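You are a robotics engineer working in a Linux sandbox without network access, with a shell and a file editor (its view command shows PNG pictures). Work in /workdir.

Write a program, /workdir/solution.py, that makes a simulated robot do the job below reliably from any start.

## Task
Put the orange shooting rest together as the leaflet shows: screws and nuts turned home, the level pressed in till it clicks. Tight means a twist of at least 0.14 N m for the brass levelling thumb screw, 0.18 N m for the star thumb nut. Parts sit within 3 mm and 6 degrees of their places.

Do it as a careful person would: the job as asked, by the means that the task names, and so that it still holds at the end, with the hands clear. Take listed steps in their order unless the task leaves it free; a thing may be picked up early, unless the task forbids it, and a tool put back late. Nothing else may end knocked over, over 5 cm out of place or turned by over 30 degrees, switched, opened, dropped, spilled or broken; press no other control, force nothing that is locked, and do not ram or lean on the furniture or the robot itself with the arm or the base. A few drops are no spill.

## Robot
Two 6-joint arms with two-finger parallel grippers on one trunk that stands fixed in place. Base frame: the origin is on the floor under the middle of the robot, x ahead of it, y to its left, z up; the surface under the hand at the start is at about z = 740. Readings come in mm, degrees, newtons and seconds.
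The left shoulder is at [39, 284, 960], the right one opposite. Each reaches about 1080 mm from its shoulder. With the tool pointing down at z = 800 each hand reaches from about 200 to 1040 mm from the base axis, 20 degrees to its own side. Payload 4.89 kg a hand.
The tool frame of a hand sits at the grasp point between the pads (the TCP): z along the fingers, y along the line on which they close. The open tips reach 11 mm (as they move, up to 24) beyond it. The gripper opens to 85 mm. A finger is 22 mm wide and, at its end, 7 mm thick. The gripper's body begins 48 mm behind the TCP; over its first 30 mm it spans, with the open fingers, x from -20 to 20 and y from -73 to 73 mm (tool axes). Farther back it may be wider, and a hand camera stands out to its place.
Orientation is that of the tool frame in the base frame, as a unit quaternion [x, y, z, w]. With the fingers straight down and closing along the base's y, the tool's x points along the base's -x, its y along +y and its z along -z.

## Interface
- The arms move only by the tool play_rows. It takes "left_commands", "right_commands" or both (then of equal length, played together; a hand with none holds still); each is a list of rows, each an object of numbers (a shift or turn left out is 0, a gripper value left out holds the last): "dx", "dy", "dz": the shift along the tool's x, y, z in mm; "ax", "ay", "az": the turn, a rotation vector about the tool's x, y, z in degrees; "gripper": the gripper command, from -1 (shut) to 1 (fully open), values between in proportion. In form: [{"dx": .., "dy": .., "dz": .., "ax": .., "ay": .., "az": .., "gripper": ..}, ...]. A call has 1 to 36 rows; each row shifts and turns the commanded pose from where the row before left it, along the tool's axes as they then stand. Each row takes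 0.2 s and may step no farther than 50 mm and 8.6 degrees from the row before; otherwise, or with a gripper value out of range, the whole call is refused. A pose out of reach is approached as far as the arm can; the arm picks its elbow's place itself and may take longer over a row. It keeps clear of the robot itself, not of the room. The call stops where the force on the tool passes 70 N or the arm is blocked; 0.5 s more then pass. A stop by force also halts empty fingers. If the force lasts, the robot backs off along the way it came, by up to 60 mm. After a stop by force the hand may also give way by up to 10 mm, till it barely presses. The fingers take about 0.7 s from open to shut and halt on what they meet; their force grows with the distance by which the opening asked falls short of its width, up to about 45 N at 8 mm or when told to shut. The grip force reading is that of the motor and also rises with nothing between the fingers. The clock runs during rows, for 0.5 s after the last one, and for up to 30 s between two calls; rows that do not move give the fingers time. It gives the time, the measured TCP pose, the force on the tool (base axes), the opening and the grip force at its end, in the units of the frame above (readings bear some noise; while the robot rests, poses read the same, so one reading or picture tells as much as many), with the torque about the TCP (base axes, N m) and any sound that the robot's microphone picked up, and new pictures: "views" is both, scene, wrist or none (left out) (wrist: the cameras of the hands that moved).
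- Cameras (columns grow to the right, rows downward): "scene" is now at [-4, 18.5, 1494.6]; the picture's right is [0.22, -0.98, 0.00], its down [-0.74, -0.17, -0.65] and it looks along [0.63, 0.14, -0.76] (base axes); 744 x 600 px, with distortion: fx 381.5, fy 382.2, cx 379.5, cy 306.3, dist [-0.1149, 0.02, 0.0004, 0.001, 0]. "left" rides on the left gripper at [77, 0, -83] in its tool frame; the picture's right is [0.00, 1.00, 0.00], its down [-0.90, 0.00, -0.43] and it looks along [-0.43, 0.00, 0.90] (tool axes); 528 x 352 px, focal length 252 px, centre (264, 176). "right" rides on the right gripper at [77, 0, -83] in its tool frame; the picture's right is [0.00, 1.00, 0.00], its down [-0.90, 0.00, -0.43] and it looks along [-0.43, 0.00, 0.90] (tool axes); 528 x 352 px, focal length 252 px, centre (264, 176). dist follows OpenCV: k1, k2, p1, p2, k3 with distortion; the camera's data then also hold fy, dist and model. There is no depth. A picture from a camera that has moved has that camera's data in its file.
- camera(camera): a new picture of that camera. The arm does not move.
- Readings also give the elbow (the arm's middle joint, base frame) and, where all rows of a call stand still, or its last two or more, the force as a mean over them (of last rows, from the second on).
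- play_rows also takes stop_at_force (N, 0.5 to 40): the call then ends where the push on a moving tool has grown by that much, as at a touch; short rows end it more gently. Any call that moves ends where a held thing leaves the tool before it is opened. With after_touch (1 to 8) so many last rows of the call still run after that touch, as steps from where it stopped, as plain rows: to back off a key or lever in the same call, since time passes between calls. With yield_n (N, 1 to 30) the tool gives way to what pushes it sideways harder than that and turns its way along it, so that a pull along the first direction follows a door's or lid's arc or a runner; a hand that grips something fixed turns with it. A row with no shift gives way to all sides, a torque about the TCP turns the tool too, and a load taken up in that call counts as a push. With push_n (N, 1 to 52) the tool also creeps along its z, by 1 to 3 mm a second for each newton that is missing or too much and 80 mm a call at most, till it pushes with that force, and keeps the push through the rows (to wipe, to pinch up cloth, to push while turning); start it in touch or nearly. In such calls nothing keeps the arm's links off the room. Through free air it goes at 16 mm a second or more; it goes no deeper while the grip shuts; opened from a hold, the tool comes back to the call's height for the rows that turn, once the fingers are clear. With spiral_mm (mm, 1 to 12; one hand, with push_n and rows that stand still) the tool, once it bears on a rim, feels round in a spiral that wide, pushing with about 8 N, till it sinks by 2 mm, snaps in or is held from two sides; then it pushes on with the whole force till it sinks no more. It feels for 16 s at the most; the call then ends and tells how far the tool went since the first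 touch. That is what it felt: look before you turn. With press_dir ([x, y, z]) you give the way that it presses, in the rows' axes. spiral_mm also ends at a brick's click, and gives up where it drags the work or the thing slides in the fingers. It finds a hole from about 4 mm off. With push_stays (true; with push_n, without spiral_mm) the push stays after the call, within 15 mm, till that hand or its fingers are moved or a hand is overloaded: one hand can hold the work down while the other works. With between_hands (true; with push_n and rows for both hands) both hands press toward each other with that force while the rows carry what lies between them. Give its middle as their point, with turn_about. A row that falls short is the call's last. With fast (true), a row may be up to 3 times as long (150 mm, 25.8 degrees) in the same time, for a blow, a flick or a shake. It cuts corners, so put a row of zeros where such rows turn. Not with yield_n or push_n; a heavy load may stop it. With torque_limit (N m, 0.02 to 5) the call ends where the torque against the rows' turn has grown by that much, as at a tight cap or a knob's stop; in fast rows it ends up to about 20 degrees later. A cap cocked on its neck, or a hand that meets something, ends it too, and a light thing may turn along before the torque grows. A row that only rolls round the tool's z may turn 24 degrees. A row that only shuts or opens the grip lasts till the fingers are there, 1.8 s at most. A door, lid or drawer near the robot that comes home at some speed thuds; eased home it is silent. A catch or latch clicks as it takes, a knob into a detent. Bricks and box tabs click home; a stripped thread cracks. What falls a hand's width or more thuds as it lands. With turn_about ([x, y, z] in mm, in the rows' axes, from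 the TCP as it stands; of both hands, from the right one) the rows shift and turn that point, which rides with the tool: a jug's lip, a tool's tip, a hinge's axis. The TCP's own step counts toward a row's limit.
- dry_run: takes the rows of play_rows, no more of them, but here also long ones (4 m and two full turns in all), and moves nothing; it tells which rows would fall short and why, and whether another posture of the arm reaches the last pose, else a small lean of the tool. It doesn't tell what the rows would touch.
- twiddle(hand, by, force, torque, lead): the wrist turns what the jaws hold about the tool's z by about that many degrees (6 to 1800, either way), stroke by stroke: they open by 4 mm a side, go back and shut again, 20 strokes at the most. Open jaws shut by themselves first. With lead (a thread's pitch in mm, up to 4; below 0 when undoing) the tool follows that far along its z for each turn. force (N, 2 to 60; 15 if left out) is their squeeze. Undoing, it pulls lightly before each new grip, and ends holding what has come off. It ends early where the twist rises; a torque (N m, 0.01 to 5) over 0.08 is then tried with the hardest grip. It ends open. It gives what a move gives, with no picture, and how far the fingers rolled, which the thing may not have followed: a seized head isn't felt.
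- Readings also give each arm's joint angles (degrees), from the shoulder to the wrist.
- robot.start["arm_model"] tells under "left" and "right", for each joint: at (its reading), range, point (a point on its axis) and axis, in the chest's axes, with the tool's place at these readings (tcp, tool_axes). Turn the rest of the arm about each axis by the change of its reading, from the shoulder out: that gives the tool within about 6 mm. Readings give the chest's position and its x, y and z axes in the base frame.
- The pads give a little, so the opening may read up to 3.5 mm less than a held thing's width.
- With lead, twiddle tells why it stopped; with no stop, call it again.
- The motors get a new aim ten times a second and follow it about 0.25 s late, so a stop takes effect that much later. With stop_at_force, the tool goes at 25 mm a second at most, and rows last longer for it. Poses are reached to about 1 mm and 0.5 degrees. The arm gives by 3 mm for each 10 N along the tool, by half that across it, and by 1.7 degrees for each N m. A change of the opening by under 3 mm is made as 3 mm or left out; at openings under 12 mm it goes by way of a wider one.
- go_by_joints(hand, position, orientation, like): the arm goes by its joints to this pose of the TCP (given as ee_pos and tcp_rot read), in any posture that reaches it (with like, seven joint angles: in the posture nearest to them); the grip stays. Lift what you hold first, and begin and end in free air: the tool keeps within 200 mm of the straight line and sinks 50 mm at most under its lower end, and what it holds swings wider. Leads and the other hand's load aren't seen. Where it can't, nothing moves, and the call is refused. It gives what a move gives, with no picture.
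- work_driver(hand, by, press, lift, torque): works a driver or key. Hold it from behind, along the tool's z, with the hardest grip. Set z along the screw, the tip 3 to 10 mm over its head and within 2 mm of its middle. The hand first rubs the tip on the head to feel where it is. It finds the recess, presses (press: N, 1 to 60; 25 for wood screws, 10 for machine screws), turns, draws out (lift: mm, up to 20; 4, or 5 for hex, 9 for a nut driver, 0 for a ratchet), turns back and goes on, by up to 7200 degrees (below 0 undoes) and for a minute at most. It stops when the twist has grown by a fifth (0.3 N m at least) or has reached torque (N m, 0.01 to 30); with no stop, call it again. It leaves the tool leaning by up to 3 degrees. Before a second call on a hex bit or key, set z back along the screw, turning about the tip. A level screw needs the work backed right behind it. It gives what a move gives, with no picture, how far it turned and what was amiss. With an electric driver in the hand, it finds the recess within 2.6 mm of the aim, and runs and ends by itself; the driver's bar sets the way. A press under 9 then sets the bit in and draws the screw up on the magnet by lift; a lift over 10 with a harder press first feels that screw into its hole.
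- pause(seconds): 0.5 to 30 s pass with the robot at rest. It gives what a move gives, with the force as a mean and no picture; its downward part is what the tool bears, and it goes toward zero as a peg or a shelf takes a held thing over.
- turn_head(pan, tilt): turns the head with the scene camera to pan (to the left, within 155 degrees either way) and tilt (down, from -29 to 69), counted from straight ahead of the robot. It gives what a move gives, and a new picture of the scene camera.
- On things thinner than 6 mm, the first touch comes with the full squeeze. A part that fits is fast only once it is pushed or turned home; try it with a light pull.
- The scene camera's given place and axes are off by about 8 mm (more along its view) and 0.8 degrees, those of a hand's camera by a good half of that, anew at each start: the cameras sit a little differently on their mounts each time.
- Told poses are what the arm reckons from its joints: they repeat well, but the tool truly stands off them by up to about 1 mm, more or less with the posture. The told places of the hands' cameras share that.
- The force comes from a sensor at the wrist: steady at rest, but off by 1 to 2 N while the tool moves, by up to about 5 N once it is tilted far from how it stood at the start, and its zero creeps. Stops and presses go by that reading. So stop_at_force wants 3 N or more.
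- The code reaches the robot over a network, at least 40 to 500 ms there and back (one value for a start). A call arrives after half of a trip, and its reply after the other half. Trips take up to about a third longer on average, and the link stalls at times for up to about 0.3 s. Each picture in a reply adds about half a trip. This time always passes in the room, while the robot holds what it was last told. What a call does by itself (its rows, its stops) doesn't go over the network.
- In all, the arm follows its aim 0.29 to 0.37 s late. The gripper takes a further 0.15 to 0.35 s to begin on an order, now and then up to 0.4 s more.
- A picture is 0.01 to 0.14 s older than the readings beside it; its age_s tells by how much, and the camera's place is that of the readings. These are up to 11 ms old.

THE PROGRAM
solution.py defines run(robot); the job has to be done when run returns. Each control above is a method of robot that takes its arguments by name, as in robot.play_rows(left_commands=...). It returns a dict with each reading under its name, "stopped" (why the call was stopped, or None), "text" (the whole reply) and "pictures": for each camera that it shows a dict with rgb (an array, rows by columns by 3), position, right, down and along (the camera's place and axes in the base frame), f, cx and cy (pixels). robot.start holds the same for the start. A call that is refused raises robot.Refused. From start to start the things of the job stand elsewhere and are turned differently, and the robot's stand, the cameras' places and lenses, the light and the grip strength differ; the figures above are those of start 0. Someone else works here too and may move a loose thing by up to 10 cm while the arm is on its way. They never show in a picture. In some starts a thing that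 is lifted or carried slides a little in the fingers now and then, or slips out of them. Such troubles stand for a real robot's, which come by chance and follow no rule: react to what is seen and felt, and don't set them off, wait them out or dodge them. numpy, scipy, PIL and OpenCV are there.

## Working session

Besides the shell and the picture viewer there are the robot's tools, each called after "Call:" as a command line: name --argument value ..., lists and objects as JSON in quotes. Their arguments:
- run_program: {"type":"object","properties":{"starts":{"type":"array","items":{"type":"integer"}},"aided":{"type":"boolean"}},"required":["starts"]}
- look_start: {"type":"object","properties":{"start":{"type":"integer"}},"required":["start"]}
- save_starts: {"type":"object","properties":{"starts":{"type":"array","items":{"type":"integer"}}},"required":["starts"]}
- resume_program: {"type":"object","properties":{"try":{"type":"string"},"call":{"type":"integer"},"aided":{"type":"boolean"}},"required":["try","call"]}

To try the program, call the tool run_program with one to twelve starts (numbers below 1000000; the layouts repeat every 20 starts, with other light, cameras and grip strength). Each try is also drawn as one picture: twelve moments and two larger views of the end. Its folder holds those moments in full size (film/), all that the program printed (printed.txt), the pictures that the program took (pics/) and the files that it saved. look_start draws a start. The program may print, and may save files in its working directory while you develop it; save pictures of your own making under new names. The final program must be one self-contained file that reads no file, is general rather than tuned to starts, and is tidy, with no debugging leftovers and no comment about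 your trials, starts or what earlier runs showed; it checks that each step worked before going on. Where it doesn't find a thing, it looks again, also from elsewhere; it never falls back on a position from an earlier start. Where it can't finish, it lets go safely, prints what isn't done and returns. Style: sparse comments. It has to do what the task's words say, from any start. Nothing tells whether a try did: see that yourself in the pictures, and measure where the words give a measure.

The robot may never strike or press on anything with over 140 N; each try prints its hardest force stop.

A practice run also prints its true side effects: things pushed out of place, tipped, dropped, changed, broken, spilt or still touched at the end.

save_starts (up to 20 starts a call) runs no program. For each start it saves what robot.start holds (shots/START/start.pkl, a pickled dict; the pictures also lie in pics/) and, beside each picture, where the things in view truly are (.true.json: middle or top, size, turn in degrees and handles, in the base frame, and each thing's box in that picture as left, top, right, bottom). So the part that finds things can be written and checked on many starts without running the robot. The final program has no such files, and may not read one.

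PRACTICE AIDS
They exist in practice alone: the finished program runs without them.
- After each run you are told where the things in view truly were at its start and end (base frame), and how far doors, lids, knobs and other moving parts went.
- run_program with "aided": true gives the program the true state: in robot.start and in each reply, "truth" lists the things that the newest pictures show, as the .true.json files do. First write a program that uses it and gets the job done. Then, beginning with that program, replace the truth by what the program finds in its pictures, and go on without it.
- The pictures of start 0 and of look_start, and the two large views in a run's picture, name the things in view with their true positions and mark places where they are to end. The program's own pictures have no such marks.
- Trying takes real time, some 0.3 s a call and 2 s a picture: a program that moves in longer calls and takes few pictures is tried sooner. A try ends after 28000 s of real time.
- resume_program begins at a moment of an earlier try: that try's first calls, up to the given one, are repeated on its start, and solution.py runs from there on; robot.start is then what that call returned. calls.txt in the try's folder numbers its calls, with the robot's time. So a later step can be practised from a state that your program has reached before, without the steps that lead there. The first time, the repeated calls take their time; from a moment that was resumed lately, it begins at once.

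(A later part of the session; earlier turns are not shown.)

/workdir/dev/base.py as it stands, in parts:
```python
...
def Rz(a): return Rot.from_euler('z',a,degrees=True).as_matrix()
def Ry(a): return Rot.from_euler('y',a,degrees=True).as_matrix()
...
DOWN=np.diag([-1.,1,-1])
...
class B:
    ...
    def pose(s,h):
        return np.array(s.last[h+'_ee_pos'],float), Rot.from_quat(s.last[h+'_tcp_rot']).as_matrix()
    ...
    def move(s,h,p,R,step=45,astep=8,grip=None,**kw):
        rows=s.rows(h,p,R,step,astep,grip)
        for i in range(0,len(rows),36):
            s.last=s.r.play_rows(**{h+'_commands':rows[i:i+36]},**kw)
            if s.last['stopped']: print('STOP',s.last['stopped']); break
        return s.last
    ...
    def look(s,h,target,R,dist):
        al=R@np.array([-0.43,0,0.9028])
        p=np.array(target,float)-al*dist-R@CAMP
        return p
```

View /workdir/runs/003_start1/film.png

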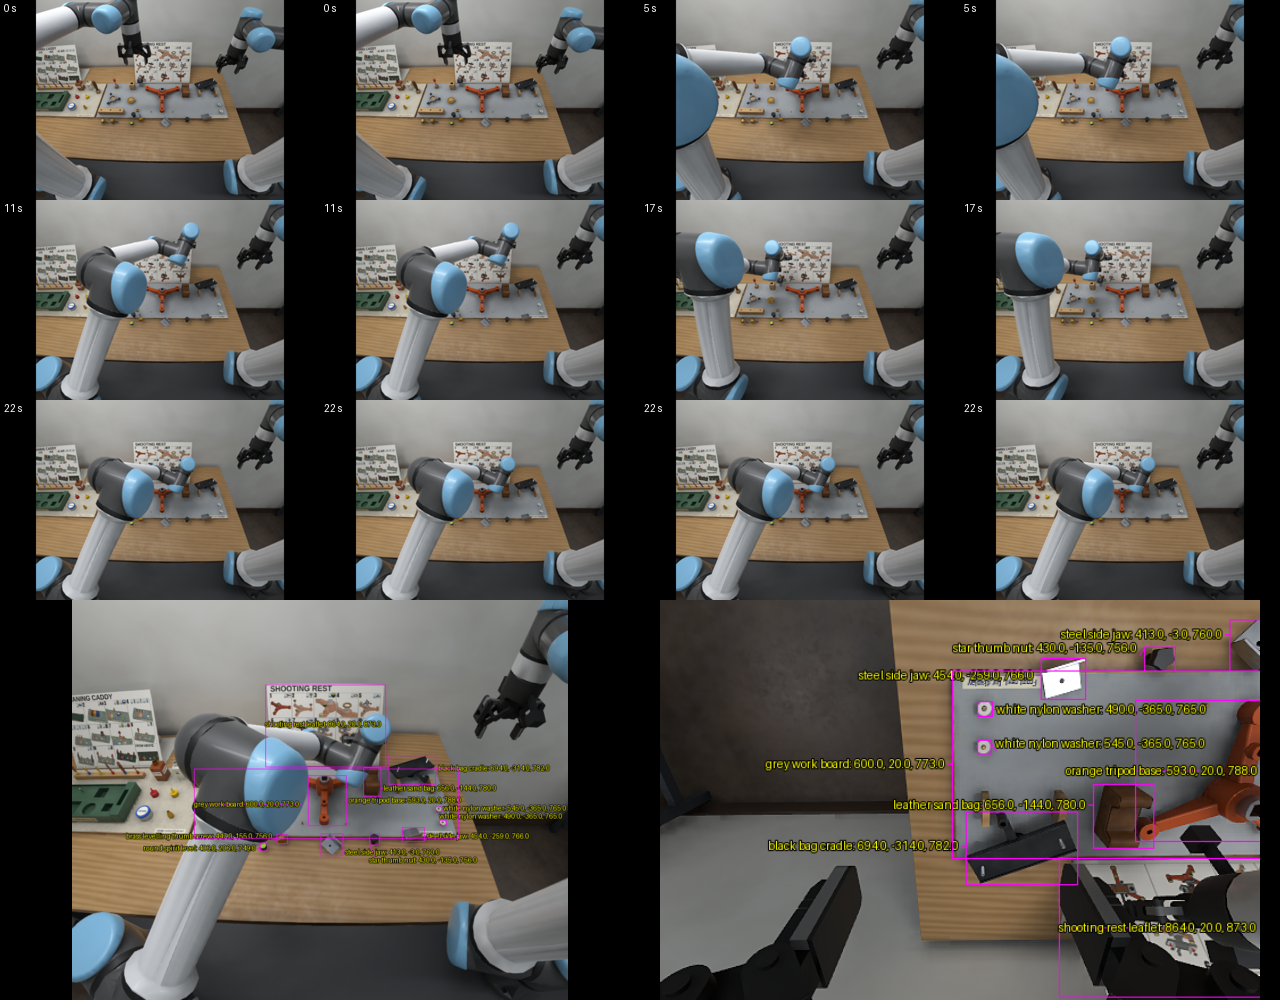

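```bash
cd /workdir; python3 -c "
import pickle,cv2,numpy as np
L=lambda n: pickle.load(open(f'runs/003_start1/{n}.pkl','rb'))['rgb'][::-1,::-1,::-1]
cv2.imwrite('pics/a.png',cv2.resize(L('l_all'),None,fx=2.5,fy=2.5,interpolation=cv2.INTER_CUBIC))
for z in (970,900,825):
    ims=[cv2.resize(L(f'l_{y}_{z}'),None,fx=1.5,fy=1.5,interpolation=cv2.INTER_CUBIC) for y in (160,70,-20,-110)]
    cv2.imwrite(f'pics/b{z}.png',np.vstack([np.hstack(ims[:2]),np.hstack(ims[2:])]))
"
```

```text
(no output)
```

View /workdir/pics/a.png

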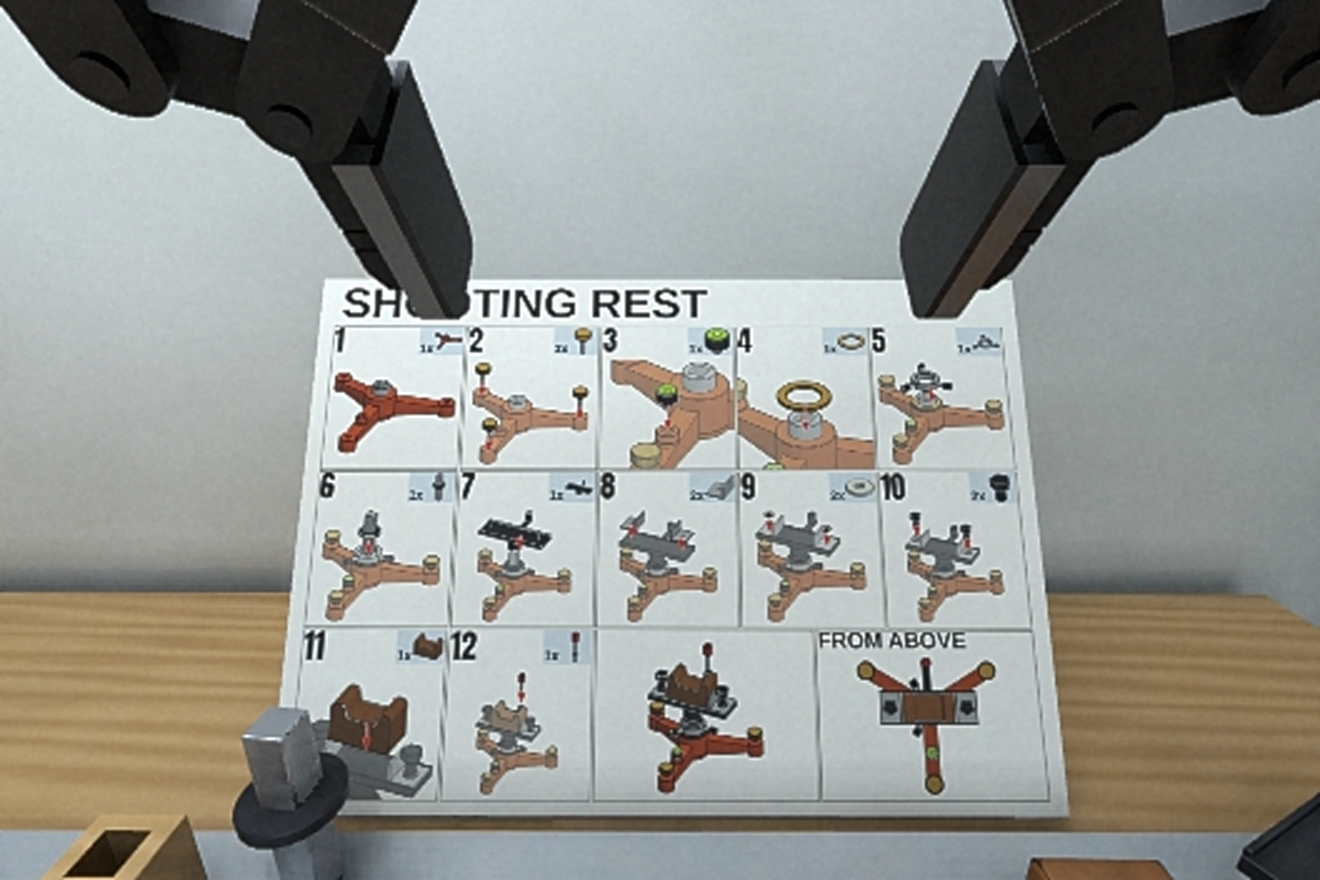

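View /workdir/pics/b900.png

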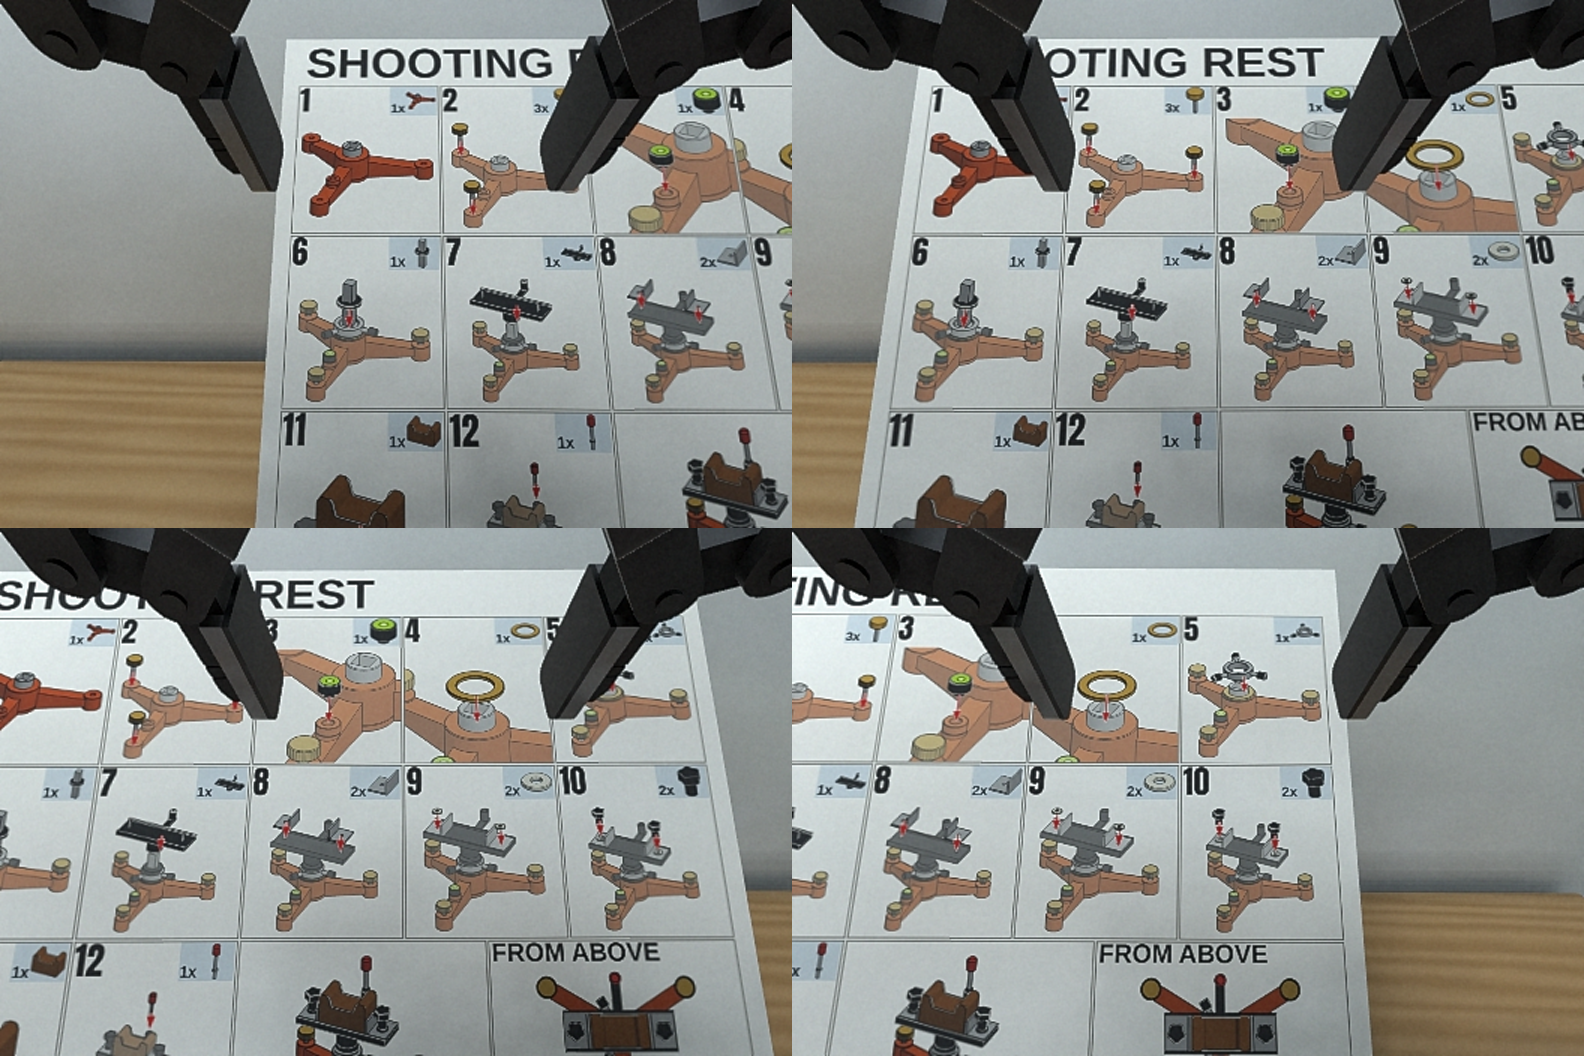

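```bash
cd /workdir; python3 -c "
import pickle,cv2,numpy as np
L=lambda n: pickle.load(open(f'runs/003_start1/{n}.pkl','rb'))['rgb'][::-1,::-1,::-1]
Z=lambda im,k: cv2.resize(im,None,fx=k,fy=k,interpolation=cv2.INTER_CUBIC)
a=Z(L('l_-20_825')[140:300,150:490],4.5)
b=Z(L('l_160_825')[140:300,150:490],4.5)
cv2.imwrite('pics/a.png',np.vstack([a,b]))
a=Z(L('l_70_900')[150:280,70:410],4.5)
b=Z(L('l_-110_900')[40:280,40:380],4.5)
cv2.imwrite('pics/b.png',np.vstack([a,b]))
"
```

```text
(no output)
```

View /workdir/pics/a.png

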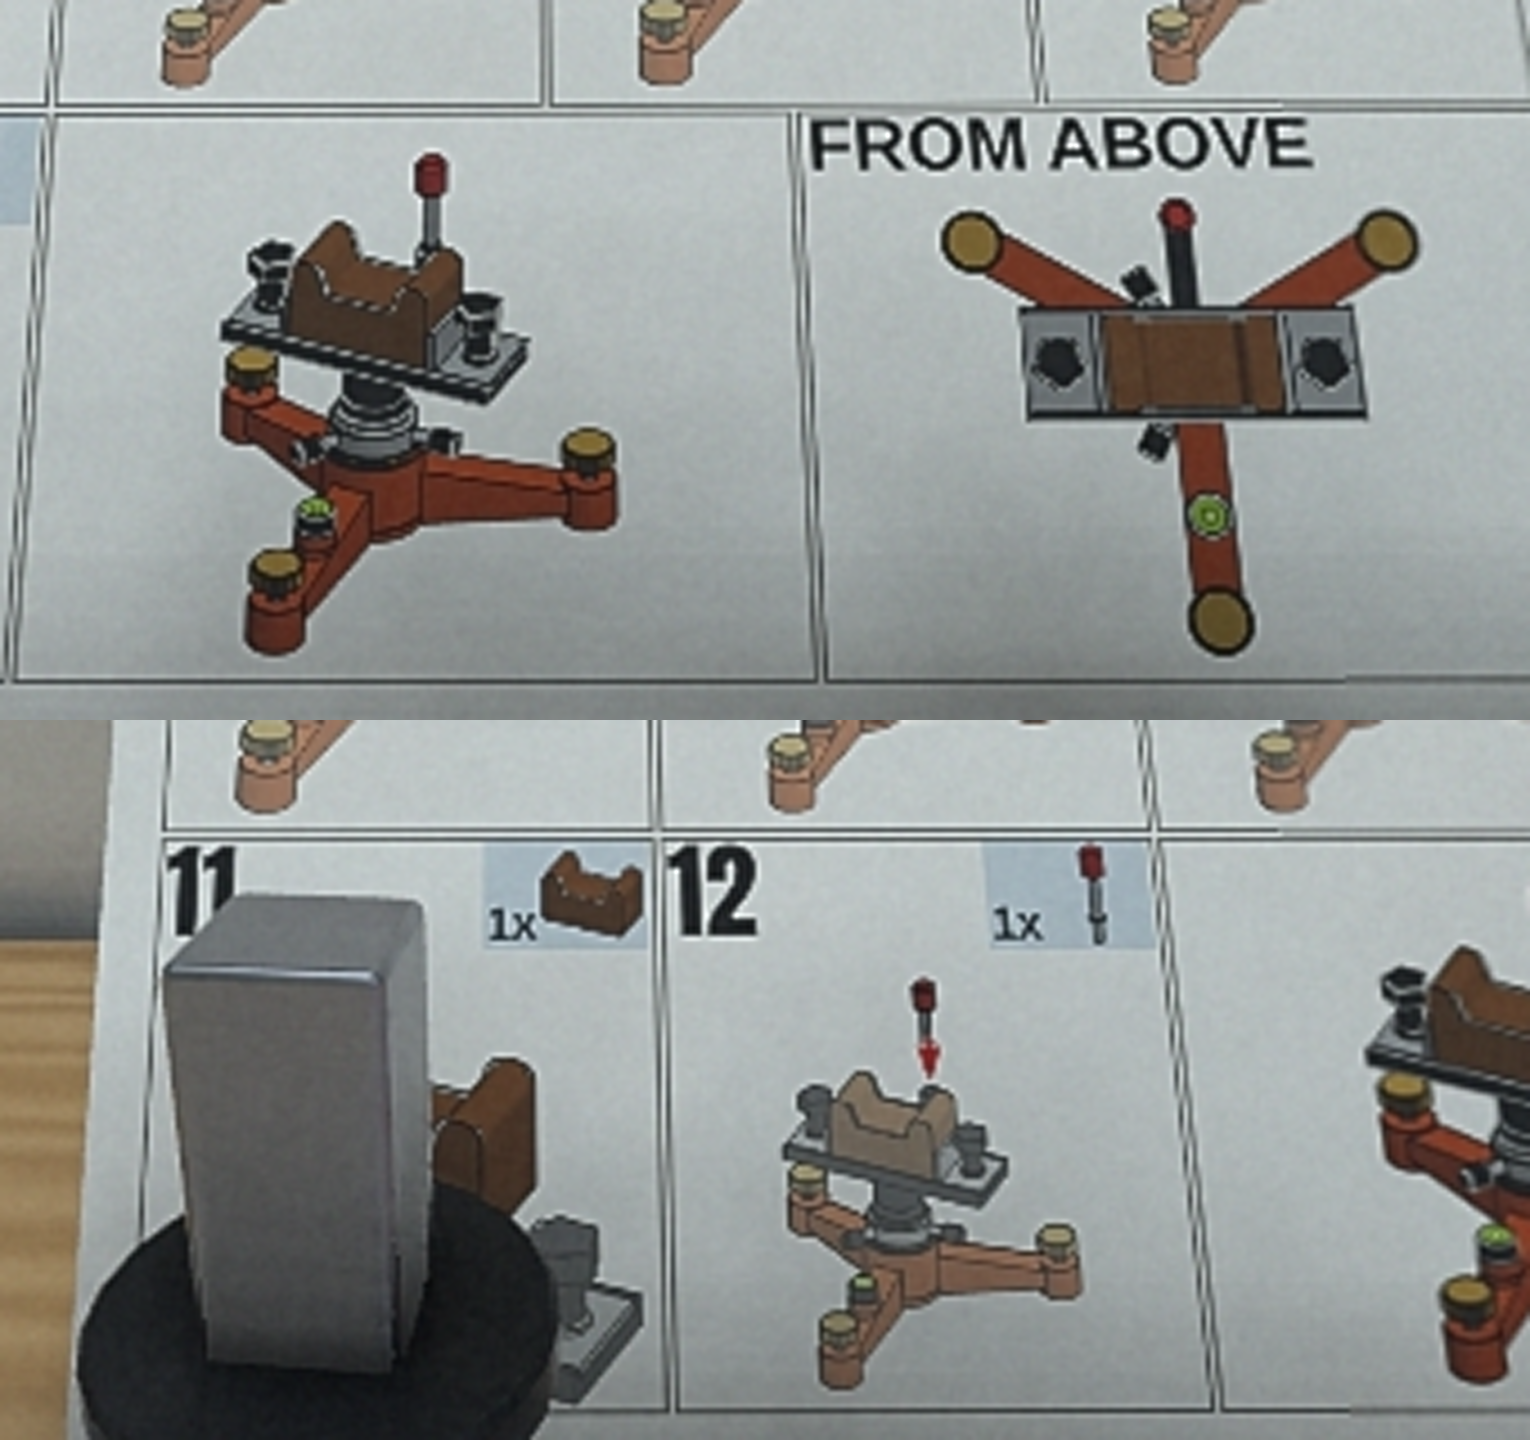

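View /workdir/pics/b.png

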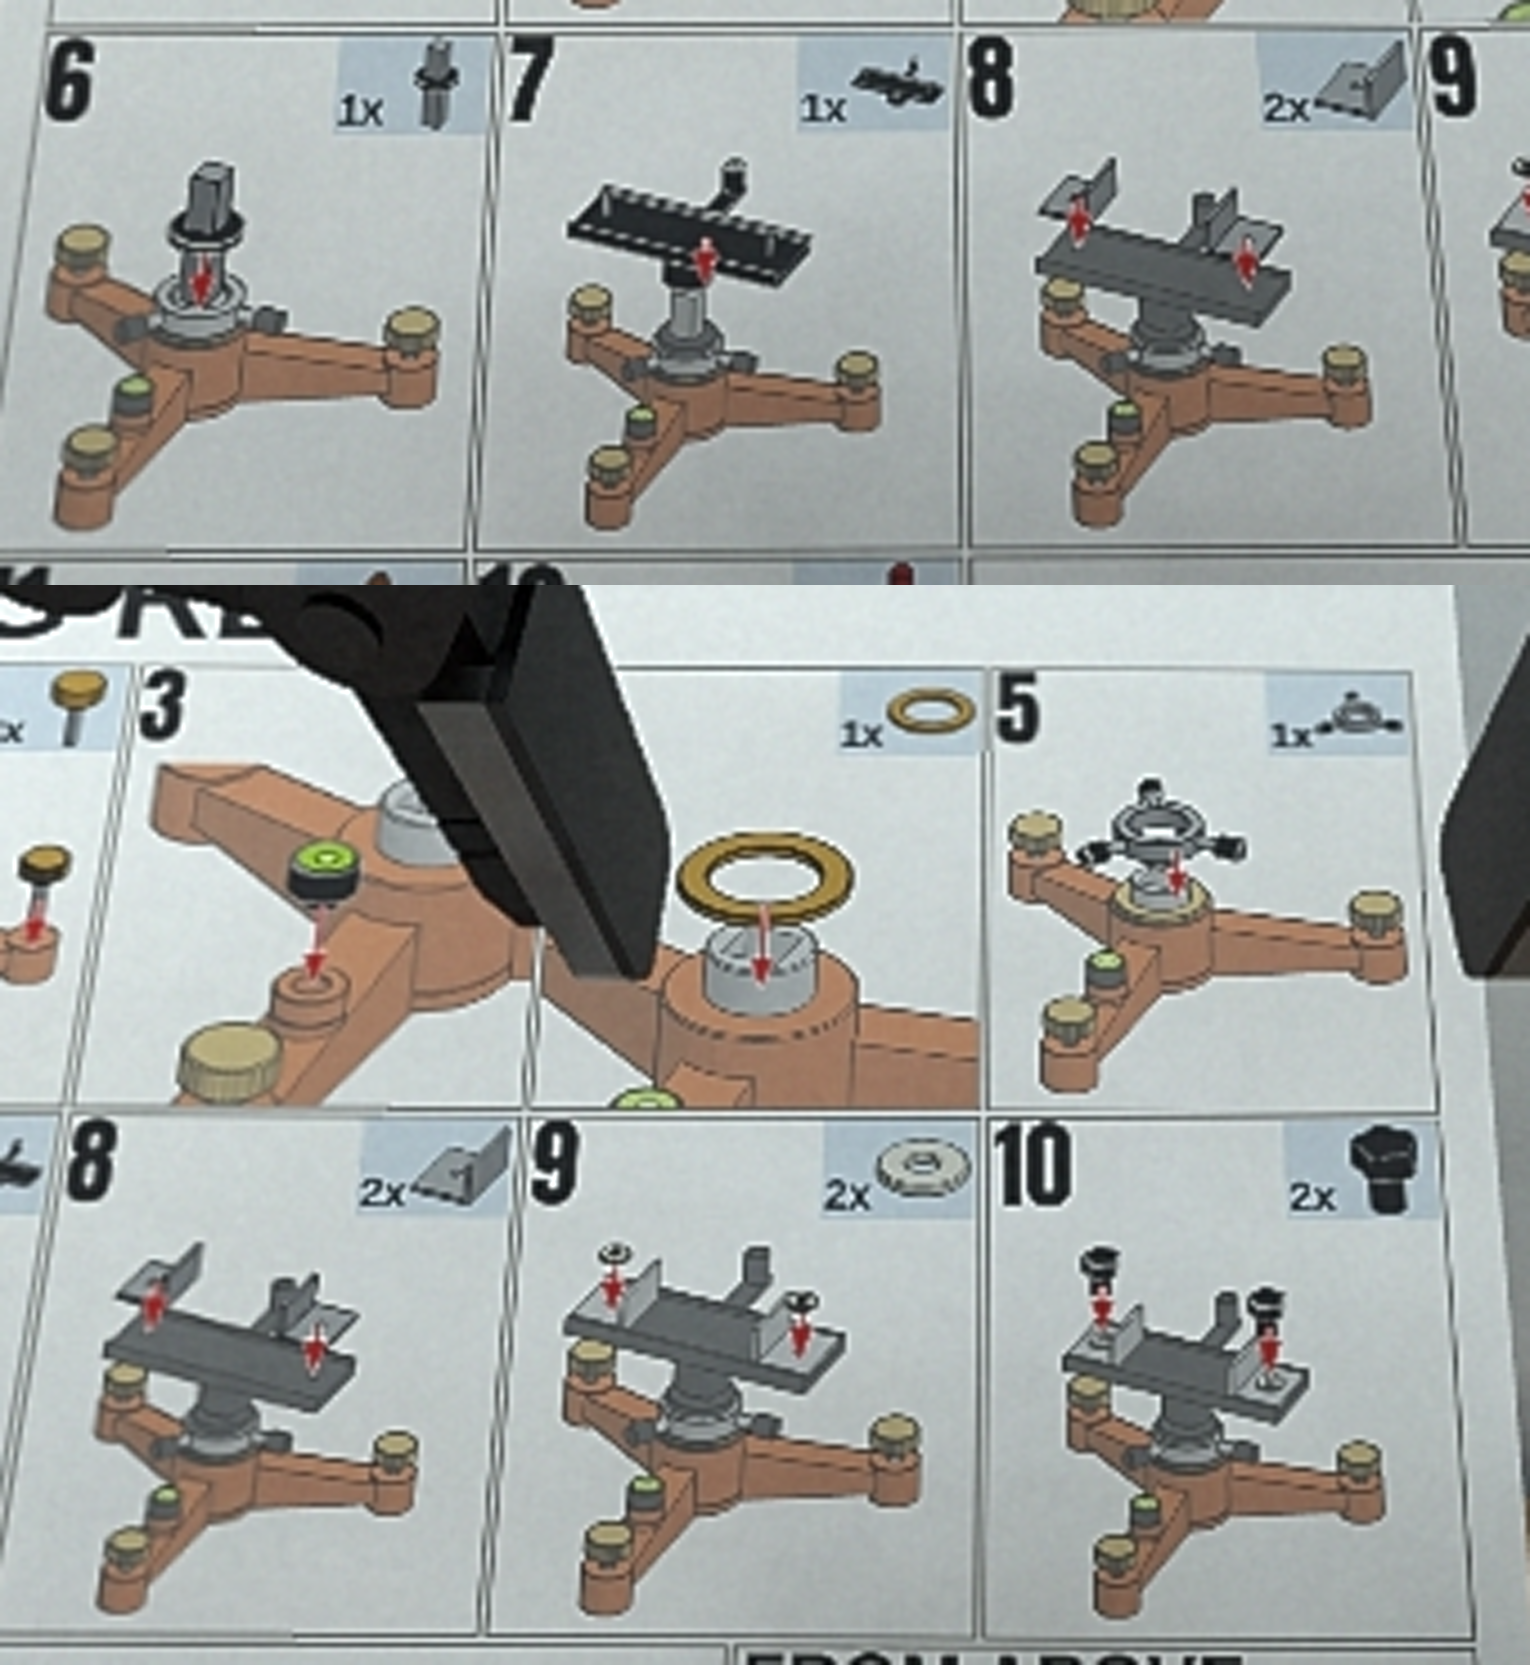

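```bash
cd /workdir; cat >> dev/base.py <<'EOF'
def view(b,h,name,target,yaw,pitch,dist):
    # pitch: angle of the camera's axis from the vertical, leaning toward yaw
    R=Rz(yaw)@Ry(25.5-pitch)@DOWN
    p=b.look(h,target,R,dist)
    r=b.move(h,p,R)
    if np.linalg.norm(p-r[h+'_ee_pos'])>3: print('short',name,p,r[h+'_ee_pos'])
    r=b.r.camera(camera=h); d=dict(r['pictures'][h]); d['tcp']=b.pose(h); d['truth']=r.get('truth')
    pickle.dump(d,open(name+'.pkl','wb'))
    return r
EOF
cat > dev/e2.py <<'EOF'
def run(robot):
    b=B(robot)
    print(robot.start.get('truth'))
    b.move('right',[520,-400,1100],DOWN)
    h='left'
    for nm,t in [('base',(610,20,790)),('foot',(490,20,780)),('footl',(680,130,780)),('col',(710,205,800)),('pin',(710,365,800)),('wheel',(590,355,765)),('ring',(580,235,765)),('rack',(480,350,765)),('nut',(440,185,760)),('scr',(415,345,750)),('jaw',(413,-3,760))]:
        for k,(yaw,pitch) in enumerate([(0,0),(0,45),(-80,45)]):
            r=view(b,h,f'{nm}{k}',t,yaw,pitch,190 if nm in('col','pin','base','footl') else 165)
    print(r['truth'])
    b.move('left',[500,400,1100],DOWN)
    h='right'
    for nm,t in [('cradle',(694,-314,790)),('bag',(656,-144,790)),('wash',(520,-365,765)),('jawb',(454,-259,760)),('nutb',(430,-135,760))]:
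        for k,(yaw,pitch) in enumerate([(0,0),(0,50),(80,50)]):
            r=view(b,h,f'{nm}{k}',t,yaw,pitch,190 if nm in('cradle','bag') else 165)
EOF
cat dev/base.py dev/e2.py > solution.py
cat > dev/mont.py <<'EOF'
import sys,pickle,cv2,numpy as np
def L(p):
    if p.endswith('.pkl'): return np.ascontiguousarray(pickle.load(open(p,'rb'))['rgb'][:,:,::-1])
    return cv2.imread(p)
def mont(paths,out,cols=3,k=1.0,crop=None,flip=True):
    ims=[]
    for p in paths:
        im=L(p) if isinstance(p,str) else p
        if crop: im=im[crop[1]:crop[3],crop[0]:crop[2]]
        if flip: im=im[::-1,::-1]
        im=cv2.resize(im,None,fx=k,fy=k,interpolation=cv2.INTER_CUBIC if k>1 else cv2.INTER_AREA)
        if isinstance(p,str): cv2.putText(im,p.split('/')[-1][:-4],(3,14),0,0.5,(0,255,255),1)
        ims.append(im)
    H=max(i.shape[0] for i in ims);W=max(i.shape[1] for i in ims)
    ims=[cv2.copyMakeBorder(i,0,H-i.shape[0],0,W-i.shape[1],0) for i in ims]
    while len(ims)%cols: ims.append(ims[0]*0)
    cv2.imwrite(out,np.vstack([np.hstack(ims[i:i+cols]) for i in range(0,len(ims),cols)]))
if __name__=='__main__':
    cols=int(sys.argv[1]);k=float(sys.argv[2]);crop=eval(sys.argv[3])
    mont(sys.argv[4:],'/workdir/pics/a.png',cols,k,crop)
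EOF
```

```text
(no output)
```

Call:
run_program --starts '[1]' --aided true

```text
start 1: the program ran to its end; ended at 135 s after 98 calls; force stops 0; side effects: none; picture: runs/004_start1/film.png
truly, at the start (base frame, mm): brass thrust ring middle [580.0, 235.0, 764.0], turned -90.0 degrees; height wheel middle [590.0, 355.0, 767.0], turned -90.0 degrees; square column middle [726.0, 182.0, 799.0], turned -96.0 degrees; black bag cradle middle [694.0, -314.0, 782.0], turned 116.0 degrees; red tipped stop pin middle [710.0, 365.0, 798.0], turned -90.0 degrees; steel side jaw middle [413.0, -3.0, 760.0], turned 139.0 degrees; white nylon washer middle [545.0, -365.0, 765.0], turned -90.0 degrees; steel side jaw middle [454.0, -259.0, 766.0], turned 15.0 degrees; white nylon washer middle [490.0, -365.0, 765.0], turned -90.0 degrees; leather sand bag middle [656.0, -144.0, 780.0], turned 179.0 degrees; brass levelling thumb screw middle [418.0, 317.0, 751.0], turned -90.0 degrees; brass levelling thumb screw middle [413.0, 377.0, 751.0], turned -100.0 degrees; brass levelling thumb screw middle [447.0, 155.0, 756.0], turned 106.0 degrees; round spirit level middle [406.0, 206.0, 749.0], turned 158.0 degrees; star thumb nut middle [455.0, 197.0, 768.0], turned -93.0 degrees; star thumb nut middle [430.0, -135.0, 756.0], turned 169.0 degrees
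truly, at the end (base frame, mm): brass thrust ring middle [580.0, 235.0, 764.0], turned -90.0 degrees; height wheel middle [590.0, 355.0, 767.0], turned -90.0 degrees; square column middle [726.0, 182.0, 799.0], turned -96.0 degrees; black bag cradle middle [694.0, -314.0, 782.0], turned 116.0 degrees; red tipped stop pin middle [710.0, 365.0, 798.0], turned -90.0 degrees; steel side jaw middle [413.0, -3.0, 760.0], turned 139.0 degrees; white nylon washer middle [545.0, -365.0, 765.0], turned -90.0 degrees; steel side jaw middle [454.0, -259.0, 766.0], turned 15.0 degrees; white nylon washer middle [490.0, -365.0, 765.0], turned -90.0 degrees; leather sand bag middle [656.0, -144.0, 780.0], turned 179.0 degrees; brass levelling thumb screw middle [418.0, 317.0, 751.0], turned -90.0 degrees; brass levelling thumb screw middle [413.0, 377.0, 751.0], turned -100.0 degrees; brass levelling thumb screw middle [447.0, 155.0, 756.0], turned 106.0 degrees; round spirit level middle [406.0, 206.0, 749.0], turned 158.0 degrees; star thumb nut middle [455.0, 197.0, 768.0], turned -93.0 degrees; star thumb nut middle [430.0, -135.0, 756.0], turned 169.0 degrees
': 169.0, 'tilt': 0, 'foot_top_z': [740.0, 773.0]}]
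short scr2 [412.16682805 361.0677166  814.19804953] [399.7, 346.0, 814.0]
[{'name': 'brass thrust ring', 'centre': [580.0, 235.0, 764.0], 'size': [54.0, 54.0, 4.0], 'yaw': -90.0, 'tilt': 0, 'foot_top_z': [762.0, 766.0]}, {'name': 'height wheel', 'centre': [590.0, 355.0, 767.0], 'size': [87.0, 101.0, 14.0], 'yaw': -90.0, 'tilt': 0, 'foot_top_z': [760.0, 774.0]}, {'name': 'square column', 'centre': [726.0, 182.0, 799.0], 'size': [44.0, 44.0, 94.0], 'yaw': -96.0, 'tilt': 0, 'foot_top_z': [752.0, 846.0]}, {'name': 'black bag cradle', 'centre': [694.0, -314.0, 782.0], 'size': [172.0, 113.0, 58.0], 'yaw': 116.0, 'tilt': 4, 'foot_top_z': [747.0, 818.0]}, {'name': 'red tipped stop pin', 'centre': [710.0, 365.0, 798.0], 'size': [18.0, 18.0, 83.0], 'yaw': -90.0, 'tilt': 0, 'foot_top_z': [757.0, 840.0]}, {'name': 'steel side jaw', 'centre': [413.0, -3.0, 760.0], 'size': [39.0, 50.0, 28.0], 'yaw': 139.0, 'tilt': 14, 'foot_top_z': [740.0, 779.0]}, {'name': 'white nylon washer', 'centre': [545.0, -365.0, 765.0], 'size': [20.0, 20.0, 3.0], 'yaw': -90.0, 'tilt': 0, 'foot_top_z': [764.0, 767.0]}, {'name': 'steel side jaw', 'centre': [454.0, -259.0, 766.0], 'size': [39.0, 50.0, 28.0], 'yaw': 15.0, 'tilt': 0, 'foot_top_z': [752.0, 780.0]}, {'name': 'white nylon washer', 'centre': [490.0, -365.0, 765.0], 'size': [20.0, 20.0, 3.0], 'yaw': -90.0, 'tilt': 0, 'foot_top_z': [764.0, 767.0]}, {'name': 'leather sand bag', 'centre': [656.0, -144.0, 780.0], 'size': [90.0, 50.0, 56.0], 'yaw': 179.0, 'tilt': 0, 'foot_top_z': [752.0, 808.0]}, {'name': 'brass levelling thumb screw', 'centre': [418.0, 317.0, 751.0], 'size': [30.0, 30.0, 47.0], 'yaw': -90.0, 'tilt': 72, 'foot_top_z': [729.0, 772.0]}, {'name': 'brass levelling thumb screw', 'centre': [413.0, 377.0, 751.0], 'size': [30.0, 30.0, 47.0], 'yaw':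 -100.0, 'tilt': 72, 'foot_top_z': [729.0, 772.0]}, {'name': 'brass levelling thumb screw', 'centre': [447.0, 155.0, 756.0], 'size': [30.0, 30.0, 47.0], 'yaw': 106.0, 'tilt': 92, 'foot_top_z': [740.0, 772.0]}, {'name': 'round spirit level', 'centre': [406.0, 206.0, 749.0], 'size': [22.0, 22.0, 19.0], 'yaw': 158.0, 'tilt': 0, 'foot_top_z': [740.0, 759.0]}, {'name': 'star thumb nut', 'centre': [455.0, 197.0, 768.0], 'size': [29.0, 29.0, 33.0], 'yaw': -93.0, 'tilt': 0, 'foot_top_z': [752.0, 785.0]}, {'name': 'star thumb nut', 'centre': [430.0, -135.0, 756.0], 'size': [29.0, 29.0, 33.0], 'yaw': 169.0, 'tilt': 0, 'foot_top_z': [740.0, 773.0]}]
```

```bash
cd /workdir/runs/004_start1; python3 ../../dev/mont.py 3 1.0 None base?.pkl foot?.pkl footl?.pkl col?.pkl; cp ../../pics/a.png ../../pics/b.png;  python3 ../../dev/mont.py 3 1.0 None pin?.pkl wheel?.pkl ring?.pkl rack?.pkl
```

```text
(no output)
```

View /workdir/pics/b.png

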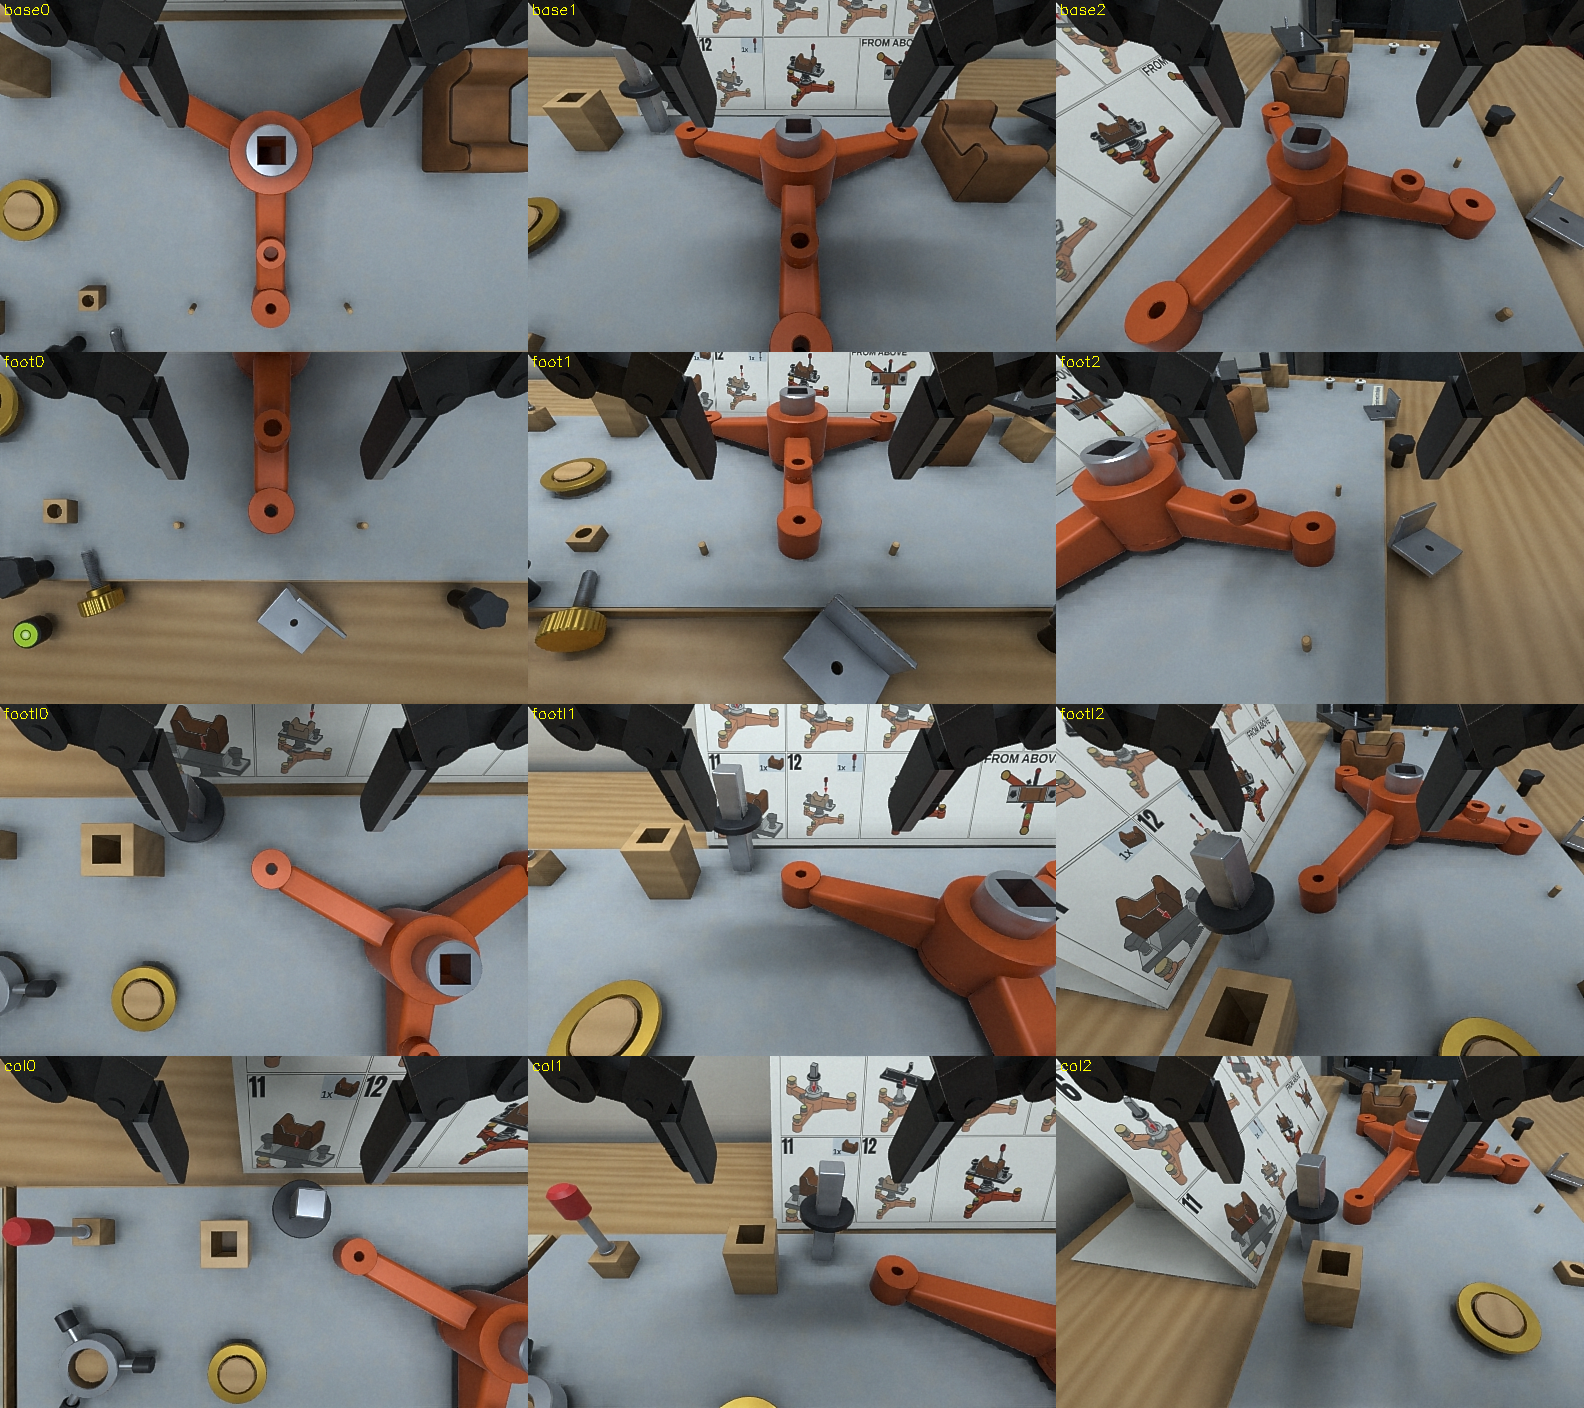

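View /workdir/pics/a.png

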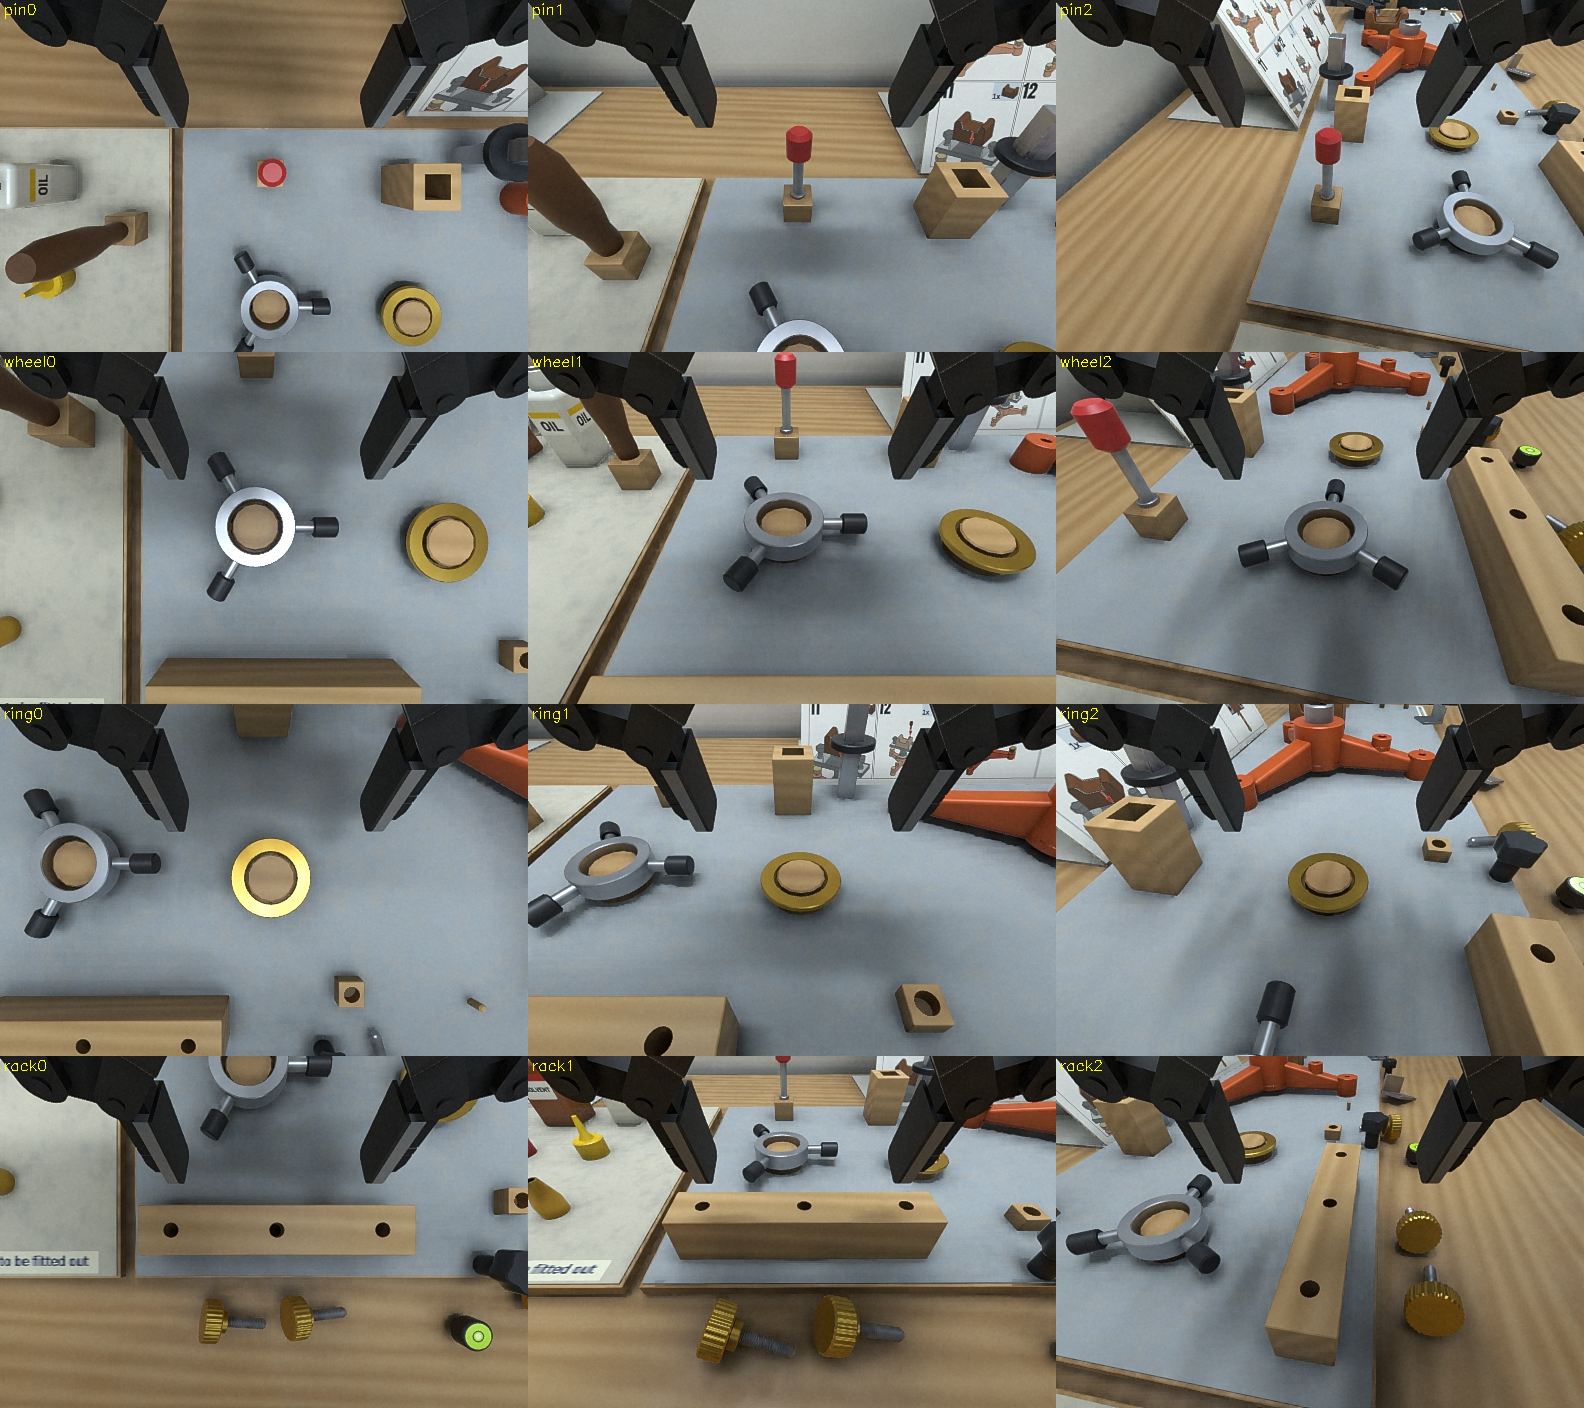

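```bash
cd /workdir/runs/004_start1; python3 ../../dev/mont.py 3 1.6 "(100,70,430,290)" nut?.pkl scr?.pkl jaw?.pkl nutb?.pkl; cp ../../pics/a.png ../../pics/b.png;  python3 ../../dev/mont.py 3 1.4 "(75,50,453,300)" cradle?.pkl bag?.pkl wash?.pkl jawb?.pkl
```

```text
(no output)
```

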